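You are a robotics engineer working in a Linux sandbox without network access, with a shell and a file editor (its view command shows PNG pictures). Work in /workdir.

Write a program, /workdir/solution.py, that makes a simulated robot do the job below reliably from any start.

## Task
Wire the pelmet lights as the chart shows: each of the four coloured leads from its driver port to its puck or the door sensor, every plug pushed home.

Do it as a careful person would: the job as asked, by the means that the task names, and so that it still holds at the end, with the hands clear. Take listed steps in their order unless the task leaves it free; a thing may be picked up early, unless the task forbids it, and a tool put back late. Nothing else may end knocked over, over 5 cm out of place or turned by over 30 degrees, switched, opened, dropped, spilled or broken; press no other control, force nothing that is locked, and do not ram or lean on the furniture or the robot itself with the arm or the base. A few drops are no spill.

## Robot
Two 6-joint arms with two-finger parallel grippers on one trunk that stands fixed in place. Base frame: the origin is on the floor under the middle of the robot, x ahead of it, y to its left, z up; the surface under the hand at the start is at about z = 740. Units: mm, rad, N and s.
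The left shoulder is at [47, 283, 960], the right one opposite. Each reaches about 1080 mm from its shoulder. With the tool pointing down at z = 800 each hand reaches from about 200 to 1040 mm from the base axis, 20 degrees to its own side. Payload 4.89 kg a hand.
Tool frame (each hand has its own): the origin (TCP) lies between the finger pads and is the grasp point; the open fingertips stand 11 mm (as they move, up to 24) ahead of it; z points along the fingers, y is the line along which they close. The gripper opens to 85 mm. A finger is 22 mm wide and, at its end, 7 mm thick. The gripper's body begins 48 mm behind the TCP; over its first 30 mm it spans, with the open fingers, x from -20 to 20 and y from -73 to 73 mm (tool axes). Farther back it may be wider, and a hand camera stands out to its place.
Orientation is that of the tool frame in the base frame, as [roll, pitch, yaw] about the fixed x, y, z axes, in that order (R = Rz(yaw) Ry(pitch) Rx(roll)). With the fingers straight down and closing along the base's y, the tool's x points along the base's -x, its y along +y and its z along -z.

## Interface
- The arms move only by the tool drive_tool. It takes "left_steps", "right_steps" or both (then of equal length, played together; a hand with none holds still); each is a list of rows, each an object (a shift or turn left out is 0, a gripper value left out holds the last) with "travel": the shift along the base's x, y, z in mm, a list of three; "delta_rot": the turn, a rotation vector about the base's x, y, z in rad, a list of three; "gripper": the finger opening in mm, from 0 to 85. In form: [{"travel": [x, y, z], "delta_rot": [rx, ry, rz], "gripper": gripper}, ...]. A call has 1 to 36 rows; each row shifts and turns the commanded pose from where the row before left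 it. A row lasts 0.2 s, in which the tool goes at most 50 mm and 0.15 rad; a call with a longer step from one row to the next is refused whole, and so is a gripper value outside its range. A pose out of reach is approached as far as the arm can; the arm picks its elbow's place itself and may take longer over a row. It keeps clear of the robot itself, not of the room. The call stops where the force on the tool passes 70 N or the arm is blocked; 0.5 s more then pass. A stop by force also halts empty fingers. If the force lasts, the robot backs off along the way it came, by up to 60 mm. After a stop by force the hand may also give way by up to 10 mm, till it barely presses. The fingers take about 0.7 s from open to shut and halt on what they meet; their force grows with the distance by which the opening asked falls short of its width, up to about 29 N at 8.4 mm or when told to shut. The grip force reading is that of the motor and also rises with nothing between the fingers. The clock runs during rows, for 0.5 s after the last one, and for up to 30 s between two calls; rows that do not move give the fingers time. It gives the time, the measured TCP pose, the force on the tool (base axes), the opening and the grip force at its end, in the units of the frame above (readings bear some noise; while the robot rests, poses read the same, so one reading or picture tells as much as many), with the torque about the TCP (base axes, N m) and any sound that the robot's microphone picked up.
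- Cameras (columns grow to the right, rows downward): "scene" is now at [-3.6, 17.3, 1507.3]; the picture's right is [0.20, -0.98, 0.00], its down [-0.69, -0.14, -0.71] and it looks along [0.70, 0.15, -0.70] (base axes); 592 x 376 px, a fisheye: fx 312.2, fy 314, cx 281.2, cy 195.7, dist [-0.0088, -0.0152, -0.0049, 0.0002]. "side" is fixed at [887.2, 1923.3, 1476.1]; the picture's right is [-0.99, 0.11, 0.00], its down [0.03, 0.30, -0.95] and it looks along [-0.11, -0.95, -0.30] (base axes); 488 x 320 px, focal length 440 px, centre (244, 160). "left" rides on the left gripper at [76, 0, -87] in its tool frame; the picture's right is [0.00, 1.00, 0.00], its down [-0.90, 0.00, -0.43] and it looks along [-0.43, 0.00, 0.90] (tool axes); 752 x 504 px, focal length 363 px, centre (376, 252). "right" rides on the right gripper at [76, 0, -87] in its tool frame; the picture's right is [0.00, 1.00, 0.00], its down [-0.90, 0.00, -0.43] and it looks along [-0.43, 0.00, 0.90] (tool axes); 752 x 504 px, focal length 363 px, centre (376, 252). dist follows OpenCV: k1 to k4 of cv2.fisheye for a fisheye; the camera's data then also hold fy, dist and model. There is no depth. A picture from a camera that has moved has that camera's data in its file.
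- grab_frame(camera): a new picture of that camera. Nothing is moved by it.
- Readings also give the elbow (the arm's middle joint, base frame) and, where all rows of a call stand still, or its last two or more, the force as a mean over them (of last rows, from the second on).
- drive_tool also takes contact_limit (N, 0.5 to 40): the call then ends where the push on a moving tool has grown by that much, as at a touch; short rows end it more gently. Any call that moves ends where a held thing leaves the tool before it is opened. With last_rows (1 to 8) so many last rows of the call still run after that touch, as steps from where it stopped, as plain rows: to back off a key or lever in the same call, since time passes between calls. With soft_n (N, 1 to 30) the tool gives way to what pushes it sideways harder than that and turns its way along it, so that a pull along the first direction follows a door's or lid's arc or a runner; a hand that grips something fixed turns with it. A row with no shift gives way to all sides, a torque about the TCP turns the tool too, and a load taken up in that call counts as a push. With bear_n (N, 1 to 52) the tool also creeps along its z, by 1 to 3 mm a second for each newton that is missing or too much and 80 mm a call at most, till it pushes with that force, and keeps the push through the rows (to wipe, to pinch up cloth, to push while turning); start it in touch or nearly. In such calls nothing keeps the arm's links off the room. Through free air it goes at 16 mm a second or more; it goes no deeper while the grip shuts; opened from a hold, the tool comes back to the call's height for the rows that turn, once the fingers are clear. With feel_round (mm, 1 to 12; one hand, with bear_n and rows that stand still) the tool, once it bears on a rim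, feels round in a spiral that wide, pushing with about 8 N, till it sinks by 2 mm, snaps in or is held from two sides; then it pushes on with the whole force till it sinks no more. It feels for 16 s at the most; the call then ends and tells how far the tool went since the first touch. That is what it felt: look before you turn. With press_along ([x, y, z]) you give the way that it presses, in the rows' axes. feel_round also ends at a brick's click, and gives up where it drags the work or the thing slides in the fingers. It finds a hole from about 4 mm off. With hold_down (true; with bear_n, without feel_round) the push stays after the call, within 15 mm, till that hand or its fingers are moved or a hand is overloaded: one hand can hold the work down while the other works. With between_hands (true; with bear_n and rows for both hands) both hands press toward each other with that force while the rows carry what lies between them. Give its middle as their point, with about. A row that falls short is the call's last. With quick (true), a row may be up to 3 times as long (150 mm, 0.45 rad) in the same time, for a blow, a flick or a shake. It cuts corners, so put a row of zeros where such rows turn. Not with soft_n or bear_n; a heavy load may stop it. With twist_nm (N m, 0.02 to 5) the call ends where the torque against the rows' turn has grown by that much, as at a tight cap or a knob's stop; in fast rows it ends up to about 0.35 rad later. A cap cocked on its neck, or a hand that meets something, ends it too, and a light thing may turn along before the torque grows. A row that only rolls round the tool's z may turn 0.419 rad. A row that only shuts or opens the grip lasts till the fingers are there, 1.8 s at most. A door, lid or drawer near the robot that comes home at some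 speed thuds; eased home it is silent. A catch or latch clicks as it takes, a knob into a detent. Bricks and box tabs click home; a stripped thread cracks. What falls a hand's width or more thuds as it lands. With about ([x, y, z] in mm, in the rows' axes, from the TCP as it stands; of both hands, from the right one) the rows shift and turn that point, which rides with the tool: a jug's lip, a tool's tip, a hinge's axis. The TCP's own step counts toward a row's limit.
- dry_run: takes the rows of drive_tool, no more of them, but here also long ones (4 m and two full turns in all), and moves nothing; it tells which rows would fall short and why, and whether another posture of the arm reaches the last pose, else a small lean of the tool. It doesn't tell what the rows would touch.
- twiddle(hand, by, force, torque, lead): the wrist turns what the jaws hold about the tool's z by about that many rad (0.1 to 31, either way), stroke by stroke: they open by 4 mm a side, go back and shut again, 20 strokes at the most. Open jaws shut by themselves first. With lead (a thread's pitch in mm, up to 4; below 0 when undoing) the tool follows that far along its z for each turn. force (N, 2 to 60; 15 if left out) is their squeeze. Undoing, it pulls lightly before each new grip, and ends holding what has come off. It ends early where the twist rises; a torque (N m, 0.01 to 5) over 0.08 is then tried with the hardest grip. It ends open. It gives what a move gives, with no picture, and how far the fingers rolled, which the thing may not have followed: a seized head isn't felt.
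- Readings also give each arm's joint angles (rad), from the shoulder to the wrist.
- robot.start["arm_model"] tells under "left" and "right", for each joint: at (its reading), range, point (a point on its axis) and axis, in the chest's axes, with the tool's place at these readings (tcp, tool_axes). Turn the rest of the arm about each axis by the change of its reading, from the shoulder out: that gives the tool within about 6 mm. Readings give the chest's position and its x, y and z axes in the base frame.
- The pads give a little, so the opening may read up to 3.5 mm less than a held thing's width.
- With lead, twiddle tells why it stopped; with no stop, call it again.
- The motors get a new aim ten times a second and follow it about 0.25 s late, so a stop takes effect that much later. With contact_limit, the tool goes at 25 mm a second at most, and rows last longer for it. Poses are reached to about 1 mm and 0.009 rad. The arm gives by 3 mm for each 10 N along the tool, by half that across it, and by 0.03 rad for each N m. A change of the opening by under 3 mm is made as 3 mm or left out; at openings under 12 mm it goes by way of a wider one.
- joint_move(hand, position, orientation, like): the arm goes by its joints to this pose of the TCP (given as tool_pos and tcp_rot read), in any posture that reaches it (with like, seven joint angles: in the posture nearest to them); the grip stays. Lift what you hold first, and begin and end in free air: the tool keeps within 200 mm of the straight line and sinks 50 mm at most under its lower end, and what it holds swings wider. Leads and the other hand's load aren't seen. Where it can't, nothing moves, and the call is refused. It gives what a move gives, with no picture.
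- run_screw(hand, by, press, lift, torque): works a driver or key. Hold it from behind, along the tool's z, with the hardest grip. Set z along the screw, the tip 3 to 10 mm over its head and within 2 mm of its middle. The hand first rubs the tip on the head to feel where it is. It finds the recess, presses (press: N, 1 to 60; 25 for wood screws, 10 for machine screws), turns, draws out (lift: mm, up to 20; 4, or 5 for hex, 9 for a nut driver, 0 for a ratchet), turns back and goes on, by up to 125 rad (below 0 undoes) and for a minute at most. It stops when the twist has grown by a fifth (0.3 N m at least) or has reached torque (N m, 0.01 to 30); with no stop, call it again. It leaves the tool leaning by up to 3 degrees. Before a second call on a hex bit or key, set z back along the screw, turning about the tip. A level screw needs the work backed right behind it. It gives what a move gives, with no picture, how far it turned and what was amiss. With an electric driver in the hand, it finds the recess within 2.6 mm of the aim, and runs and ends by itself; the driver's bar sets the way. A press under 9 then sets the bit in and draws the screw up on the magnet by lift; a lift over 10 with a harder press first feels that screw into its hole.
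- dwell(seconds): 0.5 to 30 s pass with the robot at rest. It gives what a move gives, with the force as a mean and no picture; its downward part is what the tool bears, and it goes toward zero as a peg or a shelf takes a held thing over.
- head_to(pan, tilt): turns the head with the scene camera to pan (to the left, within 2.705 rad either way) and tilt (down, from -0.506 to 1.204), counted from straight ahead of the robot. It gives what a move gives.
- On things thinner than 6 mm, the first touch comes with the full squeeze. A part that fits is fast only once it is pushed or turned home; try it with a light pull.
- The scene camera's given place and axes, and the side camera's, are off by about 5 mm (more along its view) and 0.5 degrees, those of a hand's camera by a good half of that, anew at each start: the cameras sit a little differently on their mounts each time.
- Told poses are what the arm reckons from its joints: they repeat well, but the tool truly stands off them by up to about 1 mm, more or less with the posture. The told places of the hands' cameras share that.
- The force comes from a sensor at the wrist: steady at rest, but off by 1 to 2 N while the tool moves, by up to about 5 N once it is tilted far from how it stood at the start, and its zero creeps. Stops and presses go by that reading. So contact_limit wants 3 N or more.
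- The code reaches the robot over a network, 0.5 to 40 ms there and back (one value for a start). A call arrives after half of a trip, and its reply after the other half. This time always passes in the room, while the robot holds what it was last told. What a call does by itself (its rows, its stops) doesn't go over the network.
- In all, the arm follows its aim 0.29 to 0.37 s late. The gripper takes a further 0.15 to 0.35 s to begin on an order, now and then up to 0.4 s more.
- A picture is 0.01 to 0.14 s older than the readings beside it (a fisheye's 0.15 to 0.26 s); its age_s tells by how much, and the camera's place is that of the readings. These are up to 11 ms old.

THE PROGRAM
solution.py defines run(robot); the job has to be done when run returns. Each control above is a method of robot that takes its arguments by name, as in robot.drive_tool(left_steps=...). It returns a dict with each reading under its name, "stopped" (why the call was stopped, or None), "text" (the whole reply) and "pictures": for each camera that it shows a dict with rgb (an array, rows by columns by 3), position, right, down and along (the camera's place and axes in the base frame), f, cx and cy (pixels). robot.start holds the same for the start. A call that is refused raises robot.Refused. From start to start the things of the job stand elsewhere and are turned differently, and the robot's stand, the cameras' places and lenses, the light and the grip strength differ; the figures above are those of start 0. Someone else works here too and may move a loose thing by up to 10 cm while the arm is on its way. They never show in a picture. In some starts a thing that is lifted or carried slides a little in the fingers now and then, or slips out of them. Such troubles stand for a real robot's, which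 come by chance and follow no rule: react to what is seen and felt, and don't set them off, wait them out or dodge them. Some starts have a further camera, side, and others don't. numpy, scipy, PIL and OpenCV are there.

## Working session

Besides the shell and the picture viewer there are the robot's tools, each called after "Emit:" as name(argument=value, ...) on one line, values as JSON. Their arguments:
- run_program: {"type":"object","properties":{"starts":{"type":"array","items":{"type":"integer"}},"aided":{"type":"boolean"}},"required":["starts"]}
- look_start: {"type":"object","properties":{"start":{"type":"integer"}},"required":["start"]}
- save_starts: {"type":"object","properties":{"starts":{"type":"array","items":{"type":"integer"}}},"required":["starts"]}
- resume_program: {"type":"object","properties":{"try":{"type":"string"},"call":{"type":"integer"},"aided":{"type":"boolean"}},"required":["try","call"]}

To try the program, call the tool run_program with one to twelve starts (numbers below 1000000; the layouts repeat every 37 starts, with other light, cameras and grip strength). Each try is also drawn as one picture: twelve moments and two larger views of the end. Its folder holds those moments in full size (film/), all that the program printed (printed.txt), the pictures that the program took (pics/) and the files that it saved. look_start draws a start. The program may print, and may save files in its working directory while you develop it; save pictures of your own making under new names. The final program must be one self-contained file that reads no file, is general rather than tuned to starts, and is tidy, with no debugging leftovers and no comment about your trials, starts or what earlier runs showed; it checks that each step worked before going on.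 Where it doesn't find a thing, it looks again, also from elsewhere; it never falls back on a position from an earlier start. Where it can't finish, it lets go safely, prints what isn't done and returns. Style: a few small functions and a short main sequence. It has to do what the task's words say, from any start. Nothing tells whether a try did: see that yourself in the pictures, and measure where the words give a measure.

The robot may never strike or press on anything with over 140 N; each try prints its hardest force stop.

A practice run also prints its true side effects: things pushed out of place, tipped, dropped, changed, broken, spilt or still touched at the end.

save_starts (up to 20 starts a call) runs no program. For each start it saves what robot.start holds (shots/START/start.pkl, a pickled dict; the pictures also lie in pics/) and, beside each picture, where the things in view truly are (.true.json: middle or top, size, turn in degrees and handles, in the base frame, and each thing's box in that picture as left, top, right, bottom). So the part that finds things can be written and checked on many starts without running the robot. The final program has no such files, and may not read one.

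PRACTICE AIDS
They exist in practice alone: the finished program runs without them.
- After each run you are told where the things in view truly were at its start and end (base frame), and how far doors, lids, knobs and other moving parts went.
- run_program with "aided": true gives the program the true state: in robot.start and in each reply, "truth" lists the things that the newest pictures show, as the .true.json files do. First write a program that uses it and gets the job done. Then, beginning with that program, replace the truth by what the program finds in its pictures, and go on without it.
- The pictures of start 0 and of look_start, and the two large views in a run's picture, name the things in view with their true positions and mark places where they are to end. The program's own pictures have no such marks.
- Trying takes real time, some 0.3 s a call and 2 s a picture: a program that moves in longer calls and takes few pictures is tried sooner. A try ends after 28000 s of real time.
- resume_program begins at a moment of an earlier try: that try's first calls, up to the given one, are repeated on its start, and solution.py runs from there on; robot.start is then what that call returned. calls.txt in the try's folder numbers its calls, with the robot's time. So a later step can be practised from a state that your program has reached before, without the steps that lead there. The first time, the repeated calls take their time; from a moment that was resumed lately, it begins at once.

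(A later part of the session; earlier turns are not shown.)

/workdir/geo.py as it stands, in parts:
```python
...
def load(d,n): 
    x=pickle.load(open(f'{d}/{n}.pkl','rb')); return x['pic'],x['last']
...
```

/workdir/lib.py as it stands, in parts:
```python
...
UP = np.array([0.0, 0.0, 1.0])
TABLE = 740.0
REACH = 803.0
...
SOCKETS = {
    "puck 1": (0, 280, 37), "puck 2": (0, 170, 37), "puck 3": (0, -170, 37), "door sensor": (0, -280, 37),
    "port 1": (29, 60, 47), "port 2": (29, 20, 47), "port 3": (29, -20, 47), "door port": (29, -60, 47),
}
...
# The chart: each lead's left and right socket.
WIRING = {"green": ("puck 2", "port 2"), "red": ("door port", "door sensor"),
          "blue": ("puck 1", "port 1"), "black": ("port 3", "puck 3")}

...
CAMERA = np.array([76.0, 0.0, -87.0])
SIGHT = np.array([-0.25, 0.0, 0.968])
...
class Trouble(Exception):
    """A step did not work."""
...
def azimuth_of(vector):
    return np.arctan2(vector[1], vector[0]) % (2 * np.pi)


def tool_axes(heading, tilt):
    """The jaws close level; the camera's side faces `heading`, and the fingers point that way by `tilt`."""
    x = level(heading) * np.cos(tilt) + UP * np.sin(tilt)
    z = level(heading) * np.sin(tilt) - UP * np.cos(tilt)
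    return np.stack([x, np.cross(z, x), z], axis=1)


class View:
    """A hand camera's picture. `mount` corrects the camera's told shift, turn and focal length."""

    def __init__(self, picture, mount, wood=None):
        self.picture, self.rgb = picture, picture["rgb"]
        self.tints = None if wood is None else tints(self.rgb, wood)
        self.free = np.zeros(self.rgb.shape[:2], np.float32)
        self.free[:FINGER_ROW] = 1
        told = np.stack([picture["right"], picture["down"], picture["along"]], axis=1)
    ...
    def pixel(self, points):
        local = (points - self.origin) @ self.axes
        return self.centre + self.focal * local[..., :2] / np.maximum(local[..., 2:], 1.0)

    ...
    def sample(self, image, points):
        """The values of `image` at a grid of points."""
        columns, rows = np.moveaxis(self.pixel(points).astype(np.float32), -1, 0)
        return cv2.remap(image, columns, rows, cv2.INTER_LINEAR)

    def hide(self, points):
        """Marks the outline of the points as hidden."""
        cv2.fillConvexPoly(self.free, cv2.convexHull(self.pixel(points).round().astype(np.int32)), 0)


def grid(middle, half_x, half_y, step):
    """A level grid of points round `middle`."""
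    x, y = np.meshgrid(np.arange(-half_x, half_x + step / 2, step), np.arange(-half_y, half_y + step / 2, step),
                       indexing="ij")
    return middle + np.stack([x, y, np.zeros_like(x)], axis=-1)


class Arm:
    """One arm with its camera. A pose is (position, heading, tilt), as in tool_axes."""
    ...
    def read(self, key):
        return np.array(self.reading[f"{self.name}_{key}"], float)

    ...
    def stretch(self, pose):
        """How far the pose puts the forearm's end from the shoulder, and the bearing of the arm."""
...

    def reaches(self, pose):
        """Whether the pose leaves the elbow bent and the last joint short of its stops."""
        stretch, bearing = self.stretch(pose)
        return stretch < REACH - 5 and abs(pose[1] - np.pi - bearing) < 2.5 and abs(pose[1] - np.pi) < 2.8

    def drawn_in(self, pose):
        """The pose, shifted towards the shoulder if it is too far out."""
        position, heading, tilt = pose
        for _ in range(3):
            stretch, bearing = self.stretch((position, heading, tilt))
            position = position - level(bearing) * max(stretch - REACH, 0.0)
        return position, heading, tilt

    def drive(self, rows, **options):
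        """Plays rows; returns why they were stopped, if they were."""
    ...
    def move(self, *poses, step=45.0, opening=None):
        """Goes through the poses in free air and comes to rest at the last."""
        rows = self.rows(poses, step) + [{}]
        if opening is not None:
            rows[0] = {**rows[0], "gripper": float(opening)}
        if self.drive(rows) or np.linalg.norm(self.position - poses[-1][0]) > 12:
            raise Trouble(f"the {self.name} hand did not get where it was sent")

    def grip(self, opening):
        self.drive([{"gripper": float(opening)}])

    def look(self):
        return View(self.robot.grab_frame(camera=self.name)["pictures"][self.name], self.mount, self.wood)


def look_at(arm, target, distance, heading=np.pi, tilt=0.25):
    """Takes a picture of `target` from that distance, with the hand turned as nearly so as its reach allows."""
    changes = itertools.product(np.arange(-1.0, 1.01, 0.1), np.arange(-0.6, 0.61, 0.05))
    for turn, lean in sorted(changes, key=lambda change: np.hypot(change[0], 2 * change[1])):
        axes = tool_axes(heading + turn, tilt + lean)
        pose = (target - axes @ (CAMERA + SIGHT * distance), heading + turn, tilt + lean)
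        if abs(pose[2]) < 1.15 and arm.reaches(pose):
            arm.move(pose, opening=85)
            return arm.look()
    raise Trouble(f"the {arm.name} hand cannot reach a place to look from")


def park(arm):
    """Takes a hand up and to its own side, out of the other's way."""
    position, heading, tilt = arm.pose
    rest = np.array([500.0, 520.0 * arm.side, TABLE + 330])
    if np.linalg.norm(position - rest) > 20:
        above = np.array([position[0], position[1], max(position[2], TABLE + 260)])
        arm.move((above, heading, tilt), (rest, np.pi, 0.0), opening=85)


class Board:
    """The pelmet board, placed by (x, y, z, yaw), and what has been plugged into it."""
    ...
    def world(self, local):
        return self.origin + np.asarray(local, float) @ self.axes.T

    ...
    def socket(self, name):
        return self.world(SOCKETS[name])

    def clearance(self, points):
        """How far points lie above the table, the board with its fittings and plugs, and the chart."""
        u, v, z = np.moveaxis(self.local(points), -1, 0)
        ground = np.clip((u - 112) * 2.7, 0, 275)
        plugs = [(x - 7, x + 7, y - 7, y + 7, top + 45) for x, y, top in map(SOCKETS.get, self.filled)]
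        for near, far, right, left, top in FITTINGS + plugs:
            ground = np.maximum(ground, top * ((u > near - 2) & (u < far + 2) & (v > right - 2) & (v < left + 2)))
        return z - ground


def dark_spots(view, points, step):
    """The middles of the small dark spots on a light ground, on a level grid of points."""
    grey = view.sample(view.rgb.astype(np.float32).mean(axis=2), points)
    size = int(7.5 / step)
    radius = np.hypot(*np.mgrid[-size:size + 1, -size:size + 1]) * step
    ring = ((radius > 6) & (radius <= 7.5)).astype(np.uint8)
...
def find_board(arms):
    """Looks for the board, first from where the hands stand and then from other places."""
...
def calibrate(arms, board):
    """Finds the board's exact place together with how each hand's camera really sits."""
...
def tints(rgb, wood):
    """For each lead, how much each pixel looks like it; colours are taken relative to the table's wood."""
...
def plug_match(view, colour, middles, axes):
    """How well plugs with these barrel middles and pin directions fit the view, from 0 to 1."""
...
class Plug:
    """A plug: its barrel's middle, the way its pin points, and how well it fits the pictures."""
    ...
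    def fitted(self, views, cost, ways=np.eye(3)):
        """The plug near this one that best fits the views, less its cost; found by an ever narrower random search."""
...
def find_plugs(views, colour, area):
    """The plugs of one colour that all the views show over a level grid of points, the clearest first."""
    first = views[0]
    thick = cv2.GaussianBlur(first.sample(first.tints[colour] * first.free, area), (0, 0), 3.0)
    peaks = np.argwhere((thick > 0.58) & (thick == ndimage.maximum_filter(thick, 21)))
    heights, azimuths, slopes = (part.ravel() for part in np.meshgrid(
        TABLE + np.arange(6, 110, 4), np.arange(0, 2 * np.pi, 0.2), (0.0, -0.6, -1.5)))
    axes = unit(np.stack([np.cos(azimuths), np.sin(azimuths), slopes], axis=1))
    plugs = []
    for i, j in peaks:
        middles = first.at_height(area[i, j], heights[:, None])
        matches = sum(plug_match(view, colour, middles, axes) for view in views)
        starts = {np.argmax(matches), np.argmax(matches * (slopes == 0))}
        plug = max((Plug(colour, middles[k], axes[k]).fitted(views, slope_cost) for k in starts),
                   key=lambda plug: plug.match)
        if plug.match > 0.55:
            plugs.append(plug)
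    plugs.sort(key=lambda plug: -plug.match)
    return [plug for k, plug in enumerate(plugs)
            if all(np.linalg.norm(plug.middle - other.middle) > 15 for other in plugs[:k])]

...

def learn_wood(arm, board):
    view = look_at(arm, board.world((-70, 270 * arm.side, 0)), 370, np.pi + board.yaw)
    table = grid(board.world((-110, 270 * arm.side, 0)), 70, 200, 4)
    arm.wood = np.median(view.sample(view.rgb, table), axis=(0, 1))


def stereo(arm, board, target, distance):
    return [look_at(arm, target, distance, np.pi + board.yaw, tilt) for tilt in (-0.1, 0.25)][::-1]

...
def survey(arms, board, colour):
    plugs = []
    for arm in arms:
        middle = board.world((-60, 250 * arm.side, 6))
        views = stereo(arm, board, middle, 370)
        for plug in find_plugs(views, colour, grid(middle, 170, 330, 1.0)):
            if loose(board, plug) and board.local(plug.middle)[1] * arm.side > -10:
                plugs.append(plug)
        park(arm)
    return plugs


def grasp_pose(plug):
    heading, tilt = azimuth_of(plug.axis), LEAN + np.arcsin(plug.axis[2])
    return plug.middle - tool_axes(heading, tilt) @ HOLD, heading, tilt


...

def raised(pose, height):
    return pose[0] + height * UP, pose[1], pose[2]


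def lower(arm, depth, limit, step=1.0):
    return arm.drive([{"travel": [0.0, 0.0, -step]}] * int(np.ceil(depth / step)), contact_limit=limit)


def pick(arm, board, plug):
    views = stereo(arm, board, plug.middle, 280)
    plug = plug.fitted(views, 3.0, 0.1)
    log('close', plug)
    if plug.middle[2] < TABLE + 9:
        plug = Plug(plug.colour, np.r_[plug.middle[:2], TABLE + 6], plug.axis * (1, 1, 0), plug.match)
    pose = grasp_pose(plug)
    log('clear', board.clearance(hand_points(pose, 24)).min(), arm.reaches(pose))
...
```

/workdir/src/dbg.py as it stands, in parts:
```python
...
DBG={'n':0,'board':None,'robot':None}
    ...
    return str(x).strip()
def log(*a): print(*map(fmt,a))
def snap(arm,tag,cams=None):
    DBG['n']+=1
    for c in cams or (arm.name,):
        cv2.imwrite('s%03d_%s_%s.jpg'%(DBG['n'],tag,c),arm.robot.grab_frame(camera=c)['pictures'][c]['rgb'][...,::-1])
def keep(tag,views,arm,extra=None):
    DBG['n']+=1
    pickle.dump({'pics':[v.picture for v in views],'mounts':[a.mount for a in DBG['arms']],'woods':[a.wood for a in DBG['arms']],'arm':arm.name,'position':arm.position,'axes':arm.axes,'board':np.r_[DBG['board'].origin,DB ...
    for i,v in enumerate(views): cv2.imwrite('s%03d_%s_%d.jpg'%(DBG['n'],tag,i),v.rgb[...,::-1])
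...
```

View /workdir/viz/a.png

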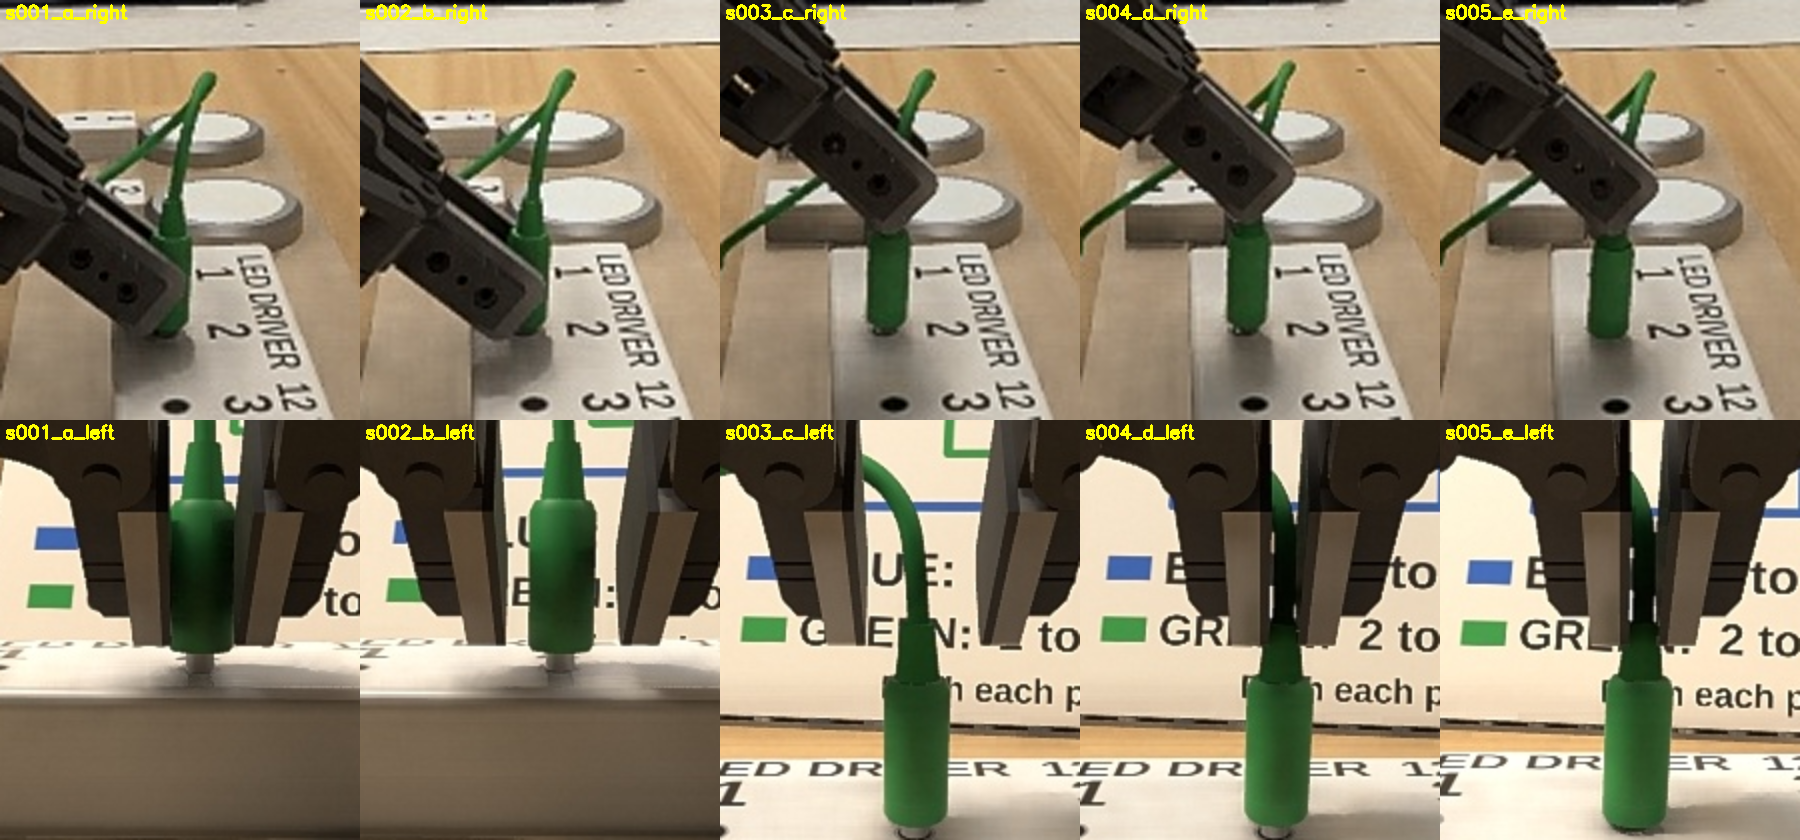

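```bash
cd /workdir && python3 - <<'EOF'
s=open('src/p1.py').read()
s=s.replace('''WIRING = {"green": ("puck 2", "port 2"), "red": ("door port", "door sensor"),
          "blue": ("puck 1", "port 1"), "black": ("port 3", "puck 3")}''','''WIRING = {"black": ("port 3", "puck 3"), "green": ("puck 2", "port 2"),
          "blue": ("puck 1", "port 1"), "red": ("door port", "door sensor")}''')
s=s.replace('''    def reaches(self, pose):''','''    def reaches(self, pose, spare=5):''').replace("stretch < REACH - 5","stretch < REACH - spare")
s=s.replace('''        columns, rows = np.moveaxis(self.pixel(points).astype(np.float32), -1, 0)
        return cv2.remap''','''        columns, rows = np.moveaxis(self.pixel(points).astype(np.float32), -1, 0)
        return cv2.remap''')
a=s.index("def look_at"); b=s.index("def park")
s=s[:a]+'''def look_at(arm, target, distance, heading=np.pi, tilt=0.25, board=None):
    """Takes a picture of `target` from that distance, with the hand turned as nearly so as there is room."""
    changes = itertools.product(np.arange(-1.0, 1.01, 0.1), np.arange(-0.6, 0.61, 0.05))
    for turn, lean in sorted(changes, key=lambda change: np.hypot(change[0], 2 * change[1])):
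        axes = tool_axes(heading + turn, tilt + lean)
        pose = (target - axes @ (CAMERA + SIGHT * distance), heading + turn, tilt + lean)
        if abs(pose[2]) < 0.9 and arm.reaches(pose) and (board is None or board.room(pose, 85) > 60):
            arm.move(pose, opening=85)
            return arm.look()
    raise Trouble(f"the {arm.name} hand cannot reach a place to look from")


'''+s[b:]
s=s.replace('''class View:''','''def raised(pose, height):
    return pose[0] + height * UP, pose[1], pose[2]


def hand_points(pose, opening):
    """Points on the outside of the hand and the wrist."""
    z = np.arange(23.5, -240, -4.0)
    beyond = np.interp(-z, (-24, -5, 13, 26, 45, 66, 85, 150, 170), (7.5, 10, 16, 32, 45, 57, 35, 35, 55))
    half = np.interp(-z, (-5, 26, 45, 66, 85, 150, 170), (11, 14, 20, 20, 38, 38, 60))
    local = [np.stack([x * half, side * (opening / 2 + y * beyond), z], axis=1)
             for x in (-1, 0, 1) for side in (-1, 1) for y in (0, 0.5, 1)]
    return pose[0] + np.vstack(local) @ tool_axes(*pose[1:]).T


class View:''')
open('src/p1.py','w').write(s)
s=open('src/p2.py').read()
s=s.replace('''        return z - ground
''','''        return z - ground

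    def room(self, pose, opening):
        return self.clearance(hand_points(pose, opening)).min()

    def empty(self, colour):
        return [name for name in WIRING[colour] if name not in self.filled]
''')
s+='''def learn_wood(arm, board):
    """Notes the colour that the table has in this hand's camera."""
    view = look_at(arm, board.world((-70, 270 * arm.side, 0)), 370, np.pi + board.yaw)
    table = grid(board.world((-110, 270 * arm.side, 0)), 70, 200, 4)
    arm.wood = np.median(view.sample(view.rgb, table), axis=(0, 1))
    park(arm)

'''
open('src/p2.py','w').write(s)
s=open('src/p3.py').read()
s+='''
def lead_at(views, colour, points):
    """Whether all the views show that lead at each of a grid of points."""
    return np.min([view.sample(view.tints[colour] * view.free, points) for view in views], axis=0) > 0.35


def cord_stretches(views, board, colour, middle):
    """Straight stretches of a lead round `middle`, as (point, level direction)."""
    layers = [grid(np.r_[middle[:2], TABLE + z], 150, 150, 2.0) for z in np.arange(2, 150, 2.5)]
    points = np.vstack([layer[lead_at(views, colour, layer)] for layer in layers])
    points = points[board.clearance(points) > 0]
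    stretches = []
    for point in points[np.unique((points // 8), axis=0, return_index=True)[1]]:
        near = points[np.linalg.norm(points - point, axis=1) < 13]
        if len(near) >= 12:
            spreads, ways = np.linalg.eigh(np.cov(near[:, :2].T))
            if spreads[1] > max(25, 4 * spreads[0]):
                stretches.append((near.mean(axis=0), np.r_[ways[:, 1], 0.0]))
    return stretches


def height_in_socket(view, board, colour, name):
    """How far the plug in a socket stands above its seat, or None if none is seen there."""
    gaps = np.arange(-3.0, 12.0, 0.25)
    middles = board.socket(name) + np.outer(gaps + BARREL, UP)
    matches = plug_match(view, colour, middles, np.tile(-UP, (len(gaps), 1)))
    log('   seat', name, float(gaps[matches.argmax()]), float(matches.max()))
    return gaps[matches.argmax()] if matches.max() > 0.4 else None

'''
open('src/p3.py','w').write(s)
EOF
cat > src/p4.py <<'EOF'
LEAN = np.pi / 4
HOLD = np.array([-3.5, 0.0, 24.6])
BARREL = 13.5
PIN = {"red": 14.0, "green": 9.0, "blue": 9.0, "black": 9.0}
GRASP_OPENING, PINCH_OPENING = 22, 18
PECKS = [(0, 0), (2, 0), (-2, 0), (4, 0), (-4, 0), (1, 1.8), (-1, -1.8), (1, -1.8), (-1, 1.8), (6, 0), (-6, 0)]


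def grasp_pose(plug):
    heading, tilt = azimuth_of(plug.axis), LEAN + np.arcsin(plug.axis[2])
    return plug.middle - tool_axes(heading, tilt) @ HOLD, heading, tilt


def upright_pose(board, local):
    """The pose in which the held plug stands upright with its barrel's end at this place on the board."""
    heading = np.pi + board.yaw
    return board.world(local) + BARREL * UP - tool_axes(heading, -LEAN) @ HOLD, heading, -LEAN


def lying(board, colour, u, v, way):
    """A plug that lies on the table along the board and points to the left (way 1) or to the right (-1)."""
    return Plug(colour, np.r_[board.world((u, v, 0))[:2], TABLE + 6], way * board.axes[:, 1])


def press(arm, depth):
    """Sends the hand slowly down; its springiness turns what is blocked into about 1.5 N a millimetre."""
    count = int(abs(depth) / 2) + 1
    if arm.drive([{"travel": [0.0, 0.0, -depth / count]}] * count):
        raise Trouble(f"the {arm.name} hand was stopped while it pressed")


def take(arm, pose, opening, widths):
    """Comes down on the pose and grips something with a width in the given range."""
    arm.move(arm.drawn_in(raised(pose, max(TABLE + 230 - pose[0][2], 60))), opening=opening)
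    arm.move(arm.drawn_in(raised(pose, 60)), raised(pose, 12))
    arm.move(pose, step=6)
    snap(arm, 'down')
    if arm.position[2] > pose[0][2] + 1.5:
        raise Trouble("the fingers came down on something")
    arm.grip(0)
    log('  grip', float(arm.read('opening')), arm.position - pose[0], arm.read('ft_force'))
    if not widths[0] < arm.read("opening") < widths[1]:
        raise Trouble("the grip missed")


def set_down(arm, pose, opening):
    arm.move(arm.drawn_in(raised(pose, 50)), step=25)
    arm.move(raised(pose, 2), step=15)
    arm.grip(opening)
    arm.move(arm.drawn_in(raised(pose, 120)), step=25)


def slide_in_fingers(arm, colour):
    """How far the held plug stands out beyond its usual place in the fingers."""
    view = arm.look()
    keep('held', [view], arm, colour)
    view.free[:] = 1
    for side in (-1, 1):
        finger = np.array(list(itertools.product((-11.5, 11.5), (6 * side, 14.5 * side), (-40, 24.5))))
        view.hide(arm.position + finger @ arm.axes.T)
    slides = np.arange(-10, 10, 0.25)
    middles = arm.position + arm.axes @ HOLD - np.outer(slides, UP)
    matches = plug_match(view, colour, middles, np.tile(-UP, (len(slides), 1)))
    log('  slide', float(slides[matches.argmax()]), float(matches.max()), float(arm.read('opening')))
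    if matches.max() < 0.45 or arm.read("opening") < 9:
        raise Trouble("the plug no longer sits well in the fingers")
    return slides[matches.argmax()]


def enter_socket(arm, board, colour, name):
    """Tries spots round the socket's middle till the held plug's pin sinks in; then pushes with about 18 N."""
    pin = PIN[colour]
    arm.move(raised(upright_pose(board, SOCKETS[name]), pin + 15), step=20)
    slide = slide_in_fingers(arm, colour)
    for u, v in PECKS:
        seat = upright_pose(board, np.add(SOCKETS[name], (u, v, slide)))
        arm.move(raised(seat, pin + 3), step=10)
        arm.heard = ""
        press(arm, 10)
        gap = arm.position[2] - seat[0][2]
        log('  peck', u, v, float(gap), arm.read('ft_force'))
        if gap < pin - 2:
            press(arm, pin + 2)
            log('  push', float(arm.position[2] - seat[0][2]), arm.read('ft_force'), arm.heard)
            press(arm, seat[0][2] - 9 - arm.position[2])
            return
        press(arm, -10)
    snap(arm, 'nohole')
    raise Trouble(f"the {colour} plug did not find the hole of {name}")


def push_by_collar(arm, board, name):
    """Grips a plug that stands in its socket by the collar above its barrel, and pushes it till it clicks."""
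    pose = upright_pose(board, np.add(SOCKETS[name], (9, 0, 26)))
    arm.move(pose, step=10)
    arm.grip(0)
    arm.heard, start, depth = "", arm.position[2], 0
    while "snap" not in arm.heard and depth - (start - arm.position[2]) < 32 and start - arm.position[2] < 14:
        press(arm, 4)
        depth += 4
    log('  collar', depth, float(start - arm.position[2]), float(arm.read('opening')), arm.read('ft_force'), arm.heard)
    press(arm, start - depth - arm.position[2])
    arm.grip(GRASP_OPENING)


def back_away(arm, board):
    position, heading, tilt = arm.pose
    arm.move((position + board.axes @ (-40, 0, 15), heading, tilt), step=15)
    arm.move((position + board.axes @ (-110, 0, 45), heading, tilt))


def plug_in(arm, board, plug, name, lane):
    """Picks a plug up, pulls its lead along through the poses of `lane`, and pushes it home in the socket."""
    grasp = grasp_pose(plug)
    front = upright_pose(board, (-70, SOCKETS[name][1], 85))
    take(arm, grasp, GRASP_OPENING, (9, 14.5))
    arm.move(*[arm.drawn_in(raised(pose, 55)) for pose in [grasp] + lane], step=25)
    snap(arm, 'lane', ['scene'])
    arm.move(front, step=20)
    try:
        enter_socket(arm, board, plug.colour, name)
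    except Trouble:
        if arm.read("opening") > 9:
            arm.move(raised(arm.pose, 20), front, step=20)
            set_down(arm, arm.drawn_in(([grasp] + lane)[-1]), GRASP_OPENING)
        raise
    arm.grip(GRASP_OPENING)
    if "snap" not in arm.heard:
        push_by_collar(arm, board, name)
    back_away(arm, board)
    board.filled.add(name)
    view = arm.look()
    keep('seat', [view], arm, (plug.colour, name))
    height_in_socket(view, board, plug.colour, name)

EOF
cat > src/p5.py <<'EOF'

def is_loose(board, plug):
    """Whether this is neither a plug that stands in a socket nor the black door sensor."""
    u, v, _ = board.local(plug.middle)
    sensor = plug.colour == "black" and 22 < u < 82 and abs(v + 280) < 22
    return not sensor and board.clearance(plug.middle) > -14 and all(
        np.linalg.norm(plug.middle - board.socket(name) - BARREL * UP) > 12 for name in board.filled)


def survey(arms, board):
    """Each hand views its half of the table twice; returns the pairs of views and the loose plugs in them."""
    pairs, plugs = [], []
    for arm in arms:
        middle = board.world((-60, 250 * arm.side, 6))
        pairs.append([look_at(arm, middle, 380, np.pi + board.yaw, tilt, board) for tilt in (0.25, -0.15)])
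        keep('survey', pairs[-1], arm)
        park(arm)
        for colour in filter(board.empty, WIRING):
            plugs += find_plugs(pairs[-1], colour, grid(middle, 190, 350, 1.0))
    return pairs, [settled(plug) for plug in distinct(plugs) if is_loose(board, plug)]


def settled(plug):
    """The plug, put level on the table if it lies so within what the cameras can tell."""
    if plug.middle[2] < TABLE + 8.5 and abs(plug.axis[2]) < 0.17:
        return Plug(plug.colour, np.r_[plug.middle[:2], TABLE + 6], plug.axis * (1, 1, 0), plug.match)
    return plug


def close_views(arm, board, target):
    return [look_at(arm, target, 320, np.pi + board.yaw + turn * arm.side, tilt, board)
            for turn, tilt in ((0.0, -0.4), (0.9, -0.3), (0.0, 0.2))][::-1]


def crowding(views, board, colour, pose, opening):
    """How much of the other loose leads lies where the fingertips would close."""
    x, y, z = np.mgrid[-13:14:2, -opening / 2 - 10:opening / 2 + 11:2, -10:27:2].reshape(3, 14, -1)
    points = pose[0] + np.stack([x, y, z], axis=-1) @ tool_axes(*pose[1:]).T
    return sum(np.sum(lead_at(views, other, points) & (points[..., 2] > TABLE))
               for other in WIRING if other != colour and board.empty(other))


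def hand_for(arms, board, plug, name, spare=5):
    """The hand that can most easily both pick up the plug and reach the socket, if there is one."""
    poses = grasp_pose(plug), upright_pose(board, SOCKETS[name])
    able = [arm for arm in arms if all(arm.reaches(pose, spare) for pose in poses)]
    if able and board.room(poses[0], GRASP_OPENING) > 0:
        return min(able, key=lambda arm: max(arm.stretch(pose)[0] for pose in poses))
    return None


class Job:
    """A loose plug and its socket. Of a loose lead, the left plug gets the left socket."""

    def __init__(self, board, plug, plugs):
        self.plug, empty = plug, board.empty(plug.colour)
        mates = [other.middle for other in plugs if other.colour == plug.colour and other is not plug]
        self.first = len(empty) == 2
        self.tail = board.local(mates[0] if mates else plug.middle - LENGTH * plug.axis)
        on_left = board.local(plug.middle)[1] > self.tail[1]
        self.socket = empty[self.first and not on_left]
        self.way = 1 if self.socket == WIRING[plug.colour][0] else -1
        self.lane_end = SOCKETS[self.socket][1] + self.way * (LENGTH - SLACK - 15)
        self.pull = self.way * (SOCKETS[self.socket][1] - self.tail[1]) - SLACK

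    def lane(self, board):
        """Poses that pull a loose lead along so that its other plug comes to lie well in front of the board."""
        if not self.first:
            return []
        kept = np.exp(-max(self.pull, 50) / LENGTH)
        u = np.clip((LANE - kept * self.tail[0]) / (1 - kept), -180, -80)
        v = board.local(self.plug.middle)[1]
        return [grasp_pose(lying(board, self.plug.colour, u, place, self.way))
                for place in (v + 0.2 * (self.lane_end - v), self.lane_end)]

    def spots(self, board):
        """Places from which the plug could be taken to its socket."""
        if self.first:
            start = self.way * board.local(self.plug.middle)[1]
            places = np.arange(min(start + 20, self.way * self.lane_end), self.way * self.lane_end + 1, 20)
        else:
            anchor = self.way * SOCKETS[WIRING[self.plug.colour][self.way > 0]][1]
            places = anchor + np.arange(160, 230, 15)
        return [lying(board, self.plug.colour, u, self.way * v, self.way)
                for u in np.arange(-160, -69, 15) for v in places]


LENGTH, SLACK, LANE = 330.0, 195.0, -105.0


def best_pinch(arm, board, views, plug):
    """A pose from which the fingers can pinch the lead from above, as near to the plug as they find room."""
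    best, least = None, np.inf
    for point, way in [(plug.middle, plug.axis)] + cord_stretches(views, board, plug.colour, plug.middle):
        pose = np.r_[point[:2], max(point[2] + 14.5, TABLE + 24.5)], np.pi / 2 + (azimuth_of(way) - np.pi / 2) % np.pi, 0.0
        cost = np.linalg.norm(point - plug.middle)
        cost += 40 * (10 < cost < 38)
        if cost < least and arm.reaches(pose) and board.room(pose, PINCH_OPENING) > 0:
            cost += 5 * crowding(views, board, plug.colour, pose, PINCH_OPENING)
            if cost < least:
                best, least = pose, cost
    if best is None:
        raise Trouble(f"there is no room to pinch the {plug.colour} lead")
    log('  pinch', board.local(best[0]), float(np.degrees(best[1])), float(least))
    return best


def carried(pinch, plug, spot):
    """Where the pinching hand has to go to take the plug to the spot."""
    turn = (azimuth_of(spot.axis) - azimuth_of(plug.axis) + np.pi) % (2 * np.pi) - np.pi
    position = spot.middle + Rotation.from_euler("z", turn).apply(pinch[0] - plug.middle)
    return np.r_[position[:2], max(position[2], TABLE + 24.5)], pinch[1] + turn, 0.0


def lay_clear(arm, arms, board, job, views, pairs):
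    """Moves a plug that cannot be picked up where it lies to a place where it can."""
    plug = job.plug
    position, heading, _ = best_pinch(arm, board, views, plug)
    plans = []
    for spot in job.spots(board):
        cost = 0.1 * np.linalg.norm(spot.middle - plug.middle) + 0.2 * abs(board.local(spot.middle)[0] - LANE)
        if hand_for(arms, board, spot, job.socket, 25) is None:
            cost += 500 + abs(board.local(spot.middle)[1] - SOCKETS[job.socket][1])
        cost += sum(crowding(pair, board, plug.colour, raised(grasp_pose(spot), -6), 50) for pair in pairs)
        for half_turns in (0, -1, 1):
            pinch = position, heading + half_turns * np.pi, 0.0
            goal = carried(pinch, plug, spot)
            if arm.reaches(pinch) and arm.reaches(goal):
                plans.append((cost + abs(pinch[1] + goal[1] - 2 * np.pi), pinch, goal, spot))
    if not plans:
        raise Trouble(f"the {arm.name} hand cannot take the {plug.colour} plug to a clear place")
    cost, pinch, goal, spot = min(plans, key=lambda plan: plan[0])
    log('  lay', spot, float(cost))
    take(arm, pinch, PINCH_OPENING, (1, 14.5))
    arm.move(arm.drawn_in(raised(pinch, 50)), step=20)
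    set_down(arm, goal, GRASP_OPENING)


def work_on(arms, board, job, pairs):
    """Looks closely at the job's plug; plugs it in, or first lays it where it can be picked up."""
    above = job.plug.middle + 20 * UP, np.pi, 0.0
    arm = hand_for(arms, board, job.plug, job.socket) or min(arms, key=lambda arm: arm.stretch(above)[0])
    views = close_views(arm, board, job.plug.middle)
    keep('close', views, arm, job.plug)
    plug = job.plug.fitted(views, slope_cost)
    job.plug = settled(plug)
    crowd = crowding(views, board, plug.colour, grasp_pose(job.plug), GRASP_OPENING)
    log(' close', arm.name, plug, 'crowd', crowd, 'room', float(board.room(grasp_pose(job.plug), GRASP_OPENING)), [a.stretch(grasp_pose(job.plug))[0] for a in arms])
    if plug.match < 0.45:
        raise Trouble(f"the {plug.colour} plug is no longer where it was seen")
    if hand_for([arm], board, job.plug, job.socket) and crowd < 4:
        plug_in(arm, board, job.plug, job.socket, job.lane(board))
    else:
        lay_clear(arm, arms, board, job, views, pairs)


def let_go(arms):
    for arm in arms:
        if arm.read("opening") < GRASP_OPENING - 3:
            arm.grip(GRASP_OPENING)
        park(arm)


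def wire(arms, board):
    """Works on one plug after the other, looking at the table anew each time."""
    setbacks = dict.fromkeys(WIRING, 0)
    for _ in range(22):
        if len(board.filled) == len(SOCKETS):
            return
        pairs, plugs = survey(arms, board)
        log('T%d' % arms[1].reading['time'], plugs)
        jobs = [Job(board, plug, plugs) for plug in plugs]
        if not jobs:
            return
        job = min(jobs, key=lambda job: (setbacks[job.plug.colour] // 3, job.first, job.first and job.pull < 0,
                                         list(WIRING).index(job.plug.colour), -job.pull))
        log('JOB', job.plug.colour, job.socket, 'first' if job.first else 'second', int(job.pull))
        try:
            work_on(arms, board, job, pairs)
        except Trouble as trouble:
            print("Setback:", trouble)
            setbacks[job.plug.colour] += 1
        let_go(arms)


def run(robot):
    arms = [Arm(robot, "left"), Arm(robot, "right")]
    board = find_board(arms)
    let_go(arms)
    board = calibrate(arms, board)
    DBG.update(arms=arms, board=board)
    for arm in arms:
        learn_wood(arm, board)
    wire(arms, board)
    summary(arms, board)
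EOF
python3 - <<'EOF'
s=open('/workdir/src/p3.py').read()
s=s.replace('''    plugs.sort(key=lambda plug: -plug.match)
    return [plug for k''','''    return plugs


def distinct(plugs):
    """The plugs, the clearest first, without those that were found twice."""
    plugs = sorted(plugs, key=lambda plug: -plug.match)
    return [plug for k''').replace("all(np.linalg.norm(plug.middle - other.middle) > 15 for other in plugs[:k])","all(other.colour != plug.colour or np.linalg.norm(plug.middle - other.middle) > 18 for other in plugs[:k])")
open('/workdir/src/p3.py','w').write(s)
s=open('/workdir/src/dbg.py').read()
s=s.replace("def log(*a): print(*map(fmt,a))","""LOG=open('log.txt','w',buffering=1) if os.getcwd()!='/workdir' else sys.stdout
import builtins
def log(*a): builtins.print(*map(fmt,a),file=LOG)
def print(*a): log(*a); builtins.print(*[str(x)[:150] for x in a][:4])
def summary(arms,board):
    print('filled',len(board.filled),'missing',set(SOCKETS)-board.filled)
    for a in arms:
        v=look_at(a,board.world((10,150*a.side,70)),380,np.pi,-0.6); keep('final',[v],a); park(a)""")
s=s.replace("'extra':","'filled':set(DBG['board'].filled),'extra':")
open('/workdir/src/dbg.py','w').write(s)
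EOF
cat > build.sh <<'EOF'
cat src/p1.py src/p2.py src/p3.py src/p4.py src/p5.py src/dbg.py > lib.py; cat lib.py ${1:+src/$1.py} > solution.py; python3 -m py_compile solution.py; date
EOF
sh build.sh
cat > t6.py <<'EOF'
from lib import *
import glob
for f in sorted(glob.glob('runs/01[12]_start*/survey.pkl'))[:14]:
    d=pickle.load(open(f,'rb')); b=Board(d['board']); DBG['board']=b; st=int(f.split('start')[1].split('/')[0]); t0=time.time()
    class R: start=pickle.load(open(f'shots/{st%37}/start.pkl','rb'))
    arms=[Arm(R,'left'),Arm(R,'right')]; pairs=[]; plugs=[]
    for k,side in((0,1),(2,-1)):
        v=View(*d['views'][k]); wood=np.median(v.sample(v.rgb,grid(b.world((-110,270*side,0)),70,200,4)).reshape(-1,3),0)
        pairs.append([View(*d['views'][k+i],wood) for i in(0,1)])
        for c in WIRING: plugs+=find_plugs(pairs[-1],c,grid(b.world((-60,250*side,6)),190,350,1.0))
    plugs=[settled(p) for p in distinct(plugs) if is_loose(b,p)]
    print(st,len(plugs),b.origin)
    for c in WIRING:
        job=max([Job(b,p,plugs) for p in plugs if p.colour==c],key=lambda j:j.pull); p=job.plug
        a=hand_for(arms,b,p,job.socket); vs=pairs[int(b.local(p.middle)[1]<0)]; cr=crowding(vs,b,c,grasp_pose(p),22)
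        log('  ',p,job.socket,int(job.pull),a and a.name,cr,[b.local(q[0])[:2] for q in job.lane(b)[1:]])
        if (a is None or cr>3) and st in(0,40,50,62,72):
            arm=min(arms,key=lambda a:a.stretch((p.middle+20*UP,np.pi,0))[0])
            import lib; lib.take=lambda *a:1/0
            t0=time.time()
            try: lay_clear(arm,arms,b,job,vs,pairs)
            except ZeroDivisionError: log('  ok',arm.name,time.time()-t0)
EOF
python3 t6.py 2>&1 | awk '!s[$0]++'
```

```text
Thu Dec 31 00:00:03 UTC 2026
0 8 [823.7 -60.  738.7]
 black(-131.5,34.1,7.3 az277 p-0 m0.93) puck 3 336 right 0 [[ -80.  -275.1]]
 green(-61.7,56.0,7.3 az273 p-0 m0.86) port 2 170 left 0 [[-143.3  -85.1]]
 blue(-129.7,-100.3,7.3 az85 p-0 m0.93) puck 1 511 right 0 [[-89.5 385.1]]
 red(-79.0,-118.7,7.3 az110 p0 m0.97) door port 169 right 0 [[-180.    45.1]]
62 8 [ 874.4 -109.4  740.7]
 black(-43.2,60.8,5.3 az288 p-0 m0.91) puck 3 342 None 0 [[ -80.  -275.1]]
pinch [-45.2  62.5  25.7] 108.43 6.39
lay black(-130.0,40.8,5.3 az270 p-0 m0.00) 16.72
ok right 0.79
 green(-89.8,17.5,5.3 az262 p-0 m0.94) port 2 128 left 0 [[-180.   -85.1]]
 blue(-38.4,-158.9,5.3 az84 p0 m0.95) puck 1 570 None 93 [[-108.3  385.1]]
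pinch [ -43.3 -208.9   23.8] 268.21 50.29
lay blue(-115.0,-138.9,5.3 az90 p0 m0.00) 13.01
ok right 1.08
 red(-73.2,-58.5,5.3 az90 p0 m0.99) door port 138 right 0 [[-165.5   45.1]]
38 8 [724.3 -59.6 740.1]
 black(-73.6,19.4,5.9 az287 p0 m0.92) puck 3 308 right 0 [[ -80.  -275.1]]
 green(-51.0,102.7,5.9 az277 p-0 m0.89) port 2 217 None 0 [[-124.8  -85.1]]
 blue(-137.7,-21.3,5.9 az108 p-0 m0.97) puck 1 422 right 0 [[-132.8  385.1]]
 red(-53.4,-87.5,5.9 az89 p0 m0.98) door port 165 right 0 [[-179.5   45.1]]
39 8 [774.2 -60.4 740.2]
 black(-162.5,-48.9,5.8 az271 p0 m0.94) puck 3 257 right 0 [[ -80.  -275.1]]
 green(-68.1,52.8,5.8 az266 p0 m0.87) port 2 166 left 0 [[-180.   -85.1]]
 blue(-29.5,5.8,5.8 az86 p-0 m0.97) puck 1 409 None 35 [[-128.5  385.1]]
 red(-63.7,-29.5,5.8 az80 p-0 m0.99) door port 101 right 0 [[-80.   45.1]]
40 8 [725.  -10.8 741. ]
 black(-32.6,-30.1,5.0 az271 p0 m0.72) puck 3 276 None 0 [[-161.8 -275.1]]
pinch [-39.1 -53.1  54. ] 265.52 41.97
lay black(-100.0,-50.1,5.0 az270 p-0 m0.00) 11.01
ok right 0.54
 green(-73.5,105.9,5.0 az274 p-0 m0.85) port 2 222 left 25 [[-113.8  -85.1]]
pinch [-73.8 101.9  24. ] 96.41 6.01
lay green(-115.0,85.9,5.0 az270 p-0 m0.00) 9.60
ok left 0.42
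 blue(-155.7,-67.2,5.0 az97 p-0 m0.95) puck 1 482 right 0 [[-102.9  385.1]]
 red(-44.8,-113.0,5.0 az90 p0 m0.95) door port 190 None 0 [[-180.    45.1]]
pinch [ -46.8 -116.8   25.5] 92.12 7.42
lay red(-100.0,-93.0,5.0 az90 p0 m0.00) 9.95
ok right 0.36
43 8 [ 823.9 -110.5  740.1]
 black(-109.5,69.7,5.9 az262 p-0 m0.96) puck 3 373 right 0 [[-126.6 -275.1]]
 green(-37.3,107.3,5.9 az274 p-0 m0.95) port 2 221 None 4 [[-120.1  -85.1]]
 blue(-43.9,-103.0,5.9 az92 p-0 m0.78) puck 1 520 None 0 [[-125.5  385.1]]
 red(-117.3,-89.4,5.9 az97 p0 m0.95) door port 162 right 0 [[-157.1   45.1]]
49 8 [874.  -60.3 739.7]
 black(-108.3,43.2,6.3 az259 p0 m0.90) puck 3 343 None 0 [[-139.9 -275.1]]
 green(-57.4,108.1,6.3 az273 p-0 m0.91) port 2 225 None 0 [[-135.1  -85.1]]
 blue(-162.7,-142.8,6.3 az108 p0 m0.95) puck 1 542 None 0 [[-115.9  385.1]]
 red(-46.4,-36.8,6.3 az91 p-0 m0.97) door port 113 right 0 [[-180.    45.1]]
50 8 [824.2  39.3 739.3]
 black(-104.4,138.3,6.7 az272 p-0 m0.97) puck 3 436 left 0 [[ -90.1 -275.1]]
 green(-72.4,53.6,6.7 az273 p-0 m0.91) port 2 167 left 0 [[-136.2  -85.1]]
 blue(-36.3,-134.1,6.7 az77 p-0 m0.55) puck 1 541 None 273 [[-102.8  385.1]]
pinch [ -75.1 -274.7   25.2] 210.40 145.85
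lay blue(-115.0,-14.1,6.7 az90 p0 m0.00) 17.64
ok right 1.01
 red(-35.8,-63.6,6.7 az83 p0 m0.97) door port 139 None 0 [[-170.3   45.1]]
pinch [ -46.3 -197.4   31.2] 239.51 189.53
lay red(-100.0,-43.6,6.7 az90 p0 m0.00) 9.92
ok right 0.35
53 8 [774.7  40.3 740.5]
 black(-138.9,10.6,5.5 az275 p0 m0.93) puck 3 316 left 0 [[ -80.  -275.1]]
 green(-97.9,20.9,5.5 az264 p0 m0.86) port 2 133 left 0 [[-180.   -85.1]]
 blue(-93.8,-142.4,5.5 az95 p0 m0.92) puck 1 559 None 0 [[-113.5  385.1]]
 red(-53.8,-33.0,5.5 az87 p0 m0.98) door port 111 right 0 [[-168.7   45.1]]
54 8 [824.   -9.8 740.7]
 black(-120.9,93.6,5.3 az278 p0 m0.96) puck 3 396 left 0 [[ -80.  -275.1]]
 green(-172.3,-16.4,5.3 az268 p-0 m0.95) port 2 99 left 0 [[-80.  -85.1]]
 blue(-95.1,-160.6,5.3 az102 p0 m0.90) puck 1 568 None 68 [[-123.5  385.1]]
 red(-80.6,-89.1,5.3 az76 p0 m0.97) door port 154 right 0 [[-80.   45.1]]
61 8 [775.2  -9.8 740.3]
 black(-122.1,17.7,5.7 az271 p-0 m0.96) puck 3 324 left 0 [[ -91.9 -275.1]]
 green(-33.9,92.3,5.7 az271 p0 m0.95) port 2 209 None 0 [[-180.   -85.1]]
 blue(-132.1,-59.6,5.7 az109 p-0 m0.97) puck 1 456 right 0 [[-131.   385.1]]
 red(-83.3,-91.6,5.7 az90 p-0 m0.98) door port 159 right 0 [[-85.6  45.1]]
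66 8 [725.2 -60.  740.2]
 black(-85.8,145.5,5.8 az267 p0 m0.91) puck 3 453 left 39 [[-120.  -275.1]]
 green(-95.3,66.3,5.8 az265 p-0 m0.96) port 2 183 left 0 [[-159.9  -85.1]]
 blue(-155.3,-7.3,5.8 az93 p0 m0.92) puck 1 421 right 0 [[-93.8 385.1]]
 red(-47.6,-132.0,5.8 az99 p0 m0.95) door port 205 None 0 [[-180.    45.1]]
70 8 [874.5  89.3 740. ]
 black(-94.5,40.5,6.0 az278 p-0 m0.95) puck 3 343 left 0 [[ -85.9 -275.1]]
 green(-44.7,30.8,6.0 az274 p-0 m0.92) port 2 147 left 0 [[-178.6  -85.1]]
 blue(-106.2,-46.4,7.9 az87 p-21 m0.86) puck 1 463 left 149 [[-99.6 385.1]]
 red(-107.5,-304.2,6.0 az274 p0 m0.99) door sensor 110 right 48 [[ -80.  -385.1]]
72 8 [774.6 -59.  740.1]
 black(-93.8,39.2,5.9 az258 p-0 m0.95) puck 3 340 left 0 [[-148.1 -275.1]]
 green(-31.0,90.6,5.9 az283 p0 m0.95) port 2 200 None 195 [[-116.2  -85.1]]
pinch [-45.  221.8  24.4] 136.01 226.91
lay green(-130.0,70.6,5.9 az270 p-0 m0.00) 16.85
ok left 0.48
 blue(-115.5,-121.6,5.9 az92 p-0 m0.85) puck 1 539 right 0 [[-105.   385.1]]
 red(-67.2,-45.4,5.9 az90 p0 m0.95) door port 121 right 0 [[-180.    45.1]]
```

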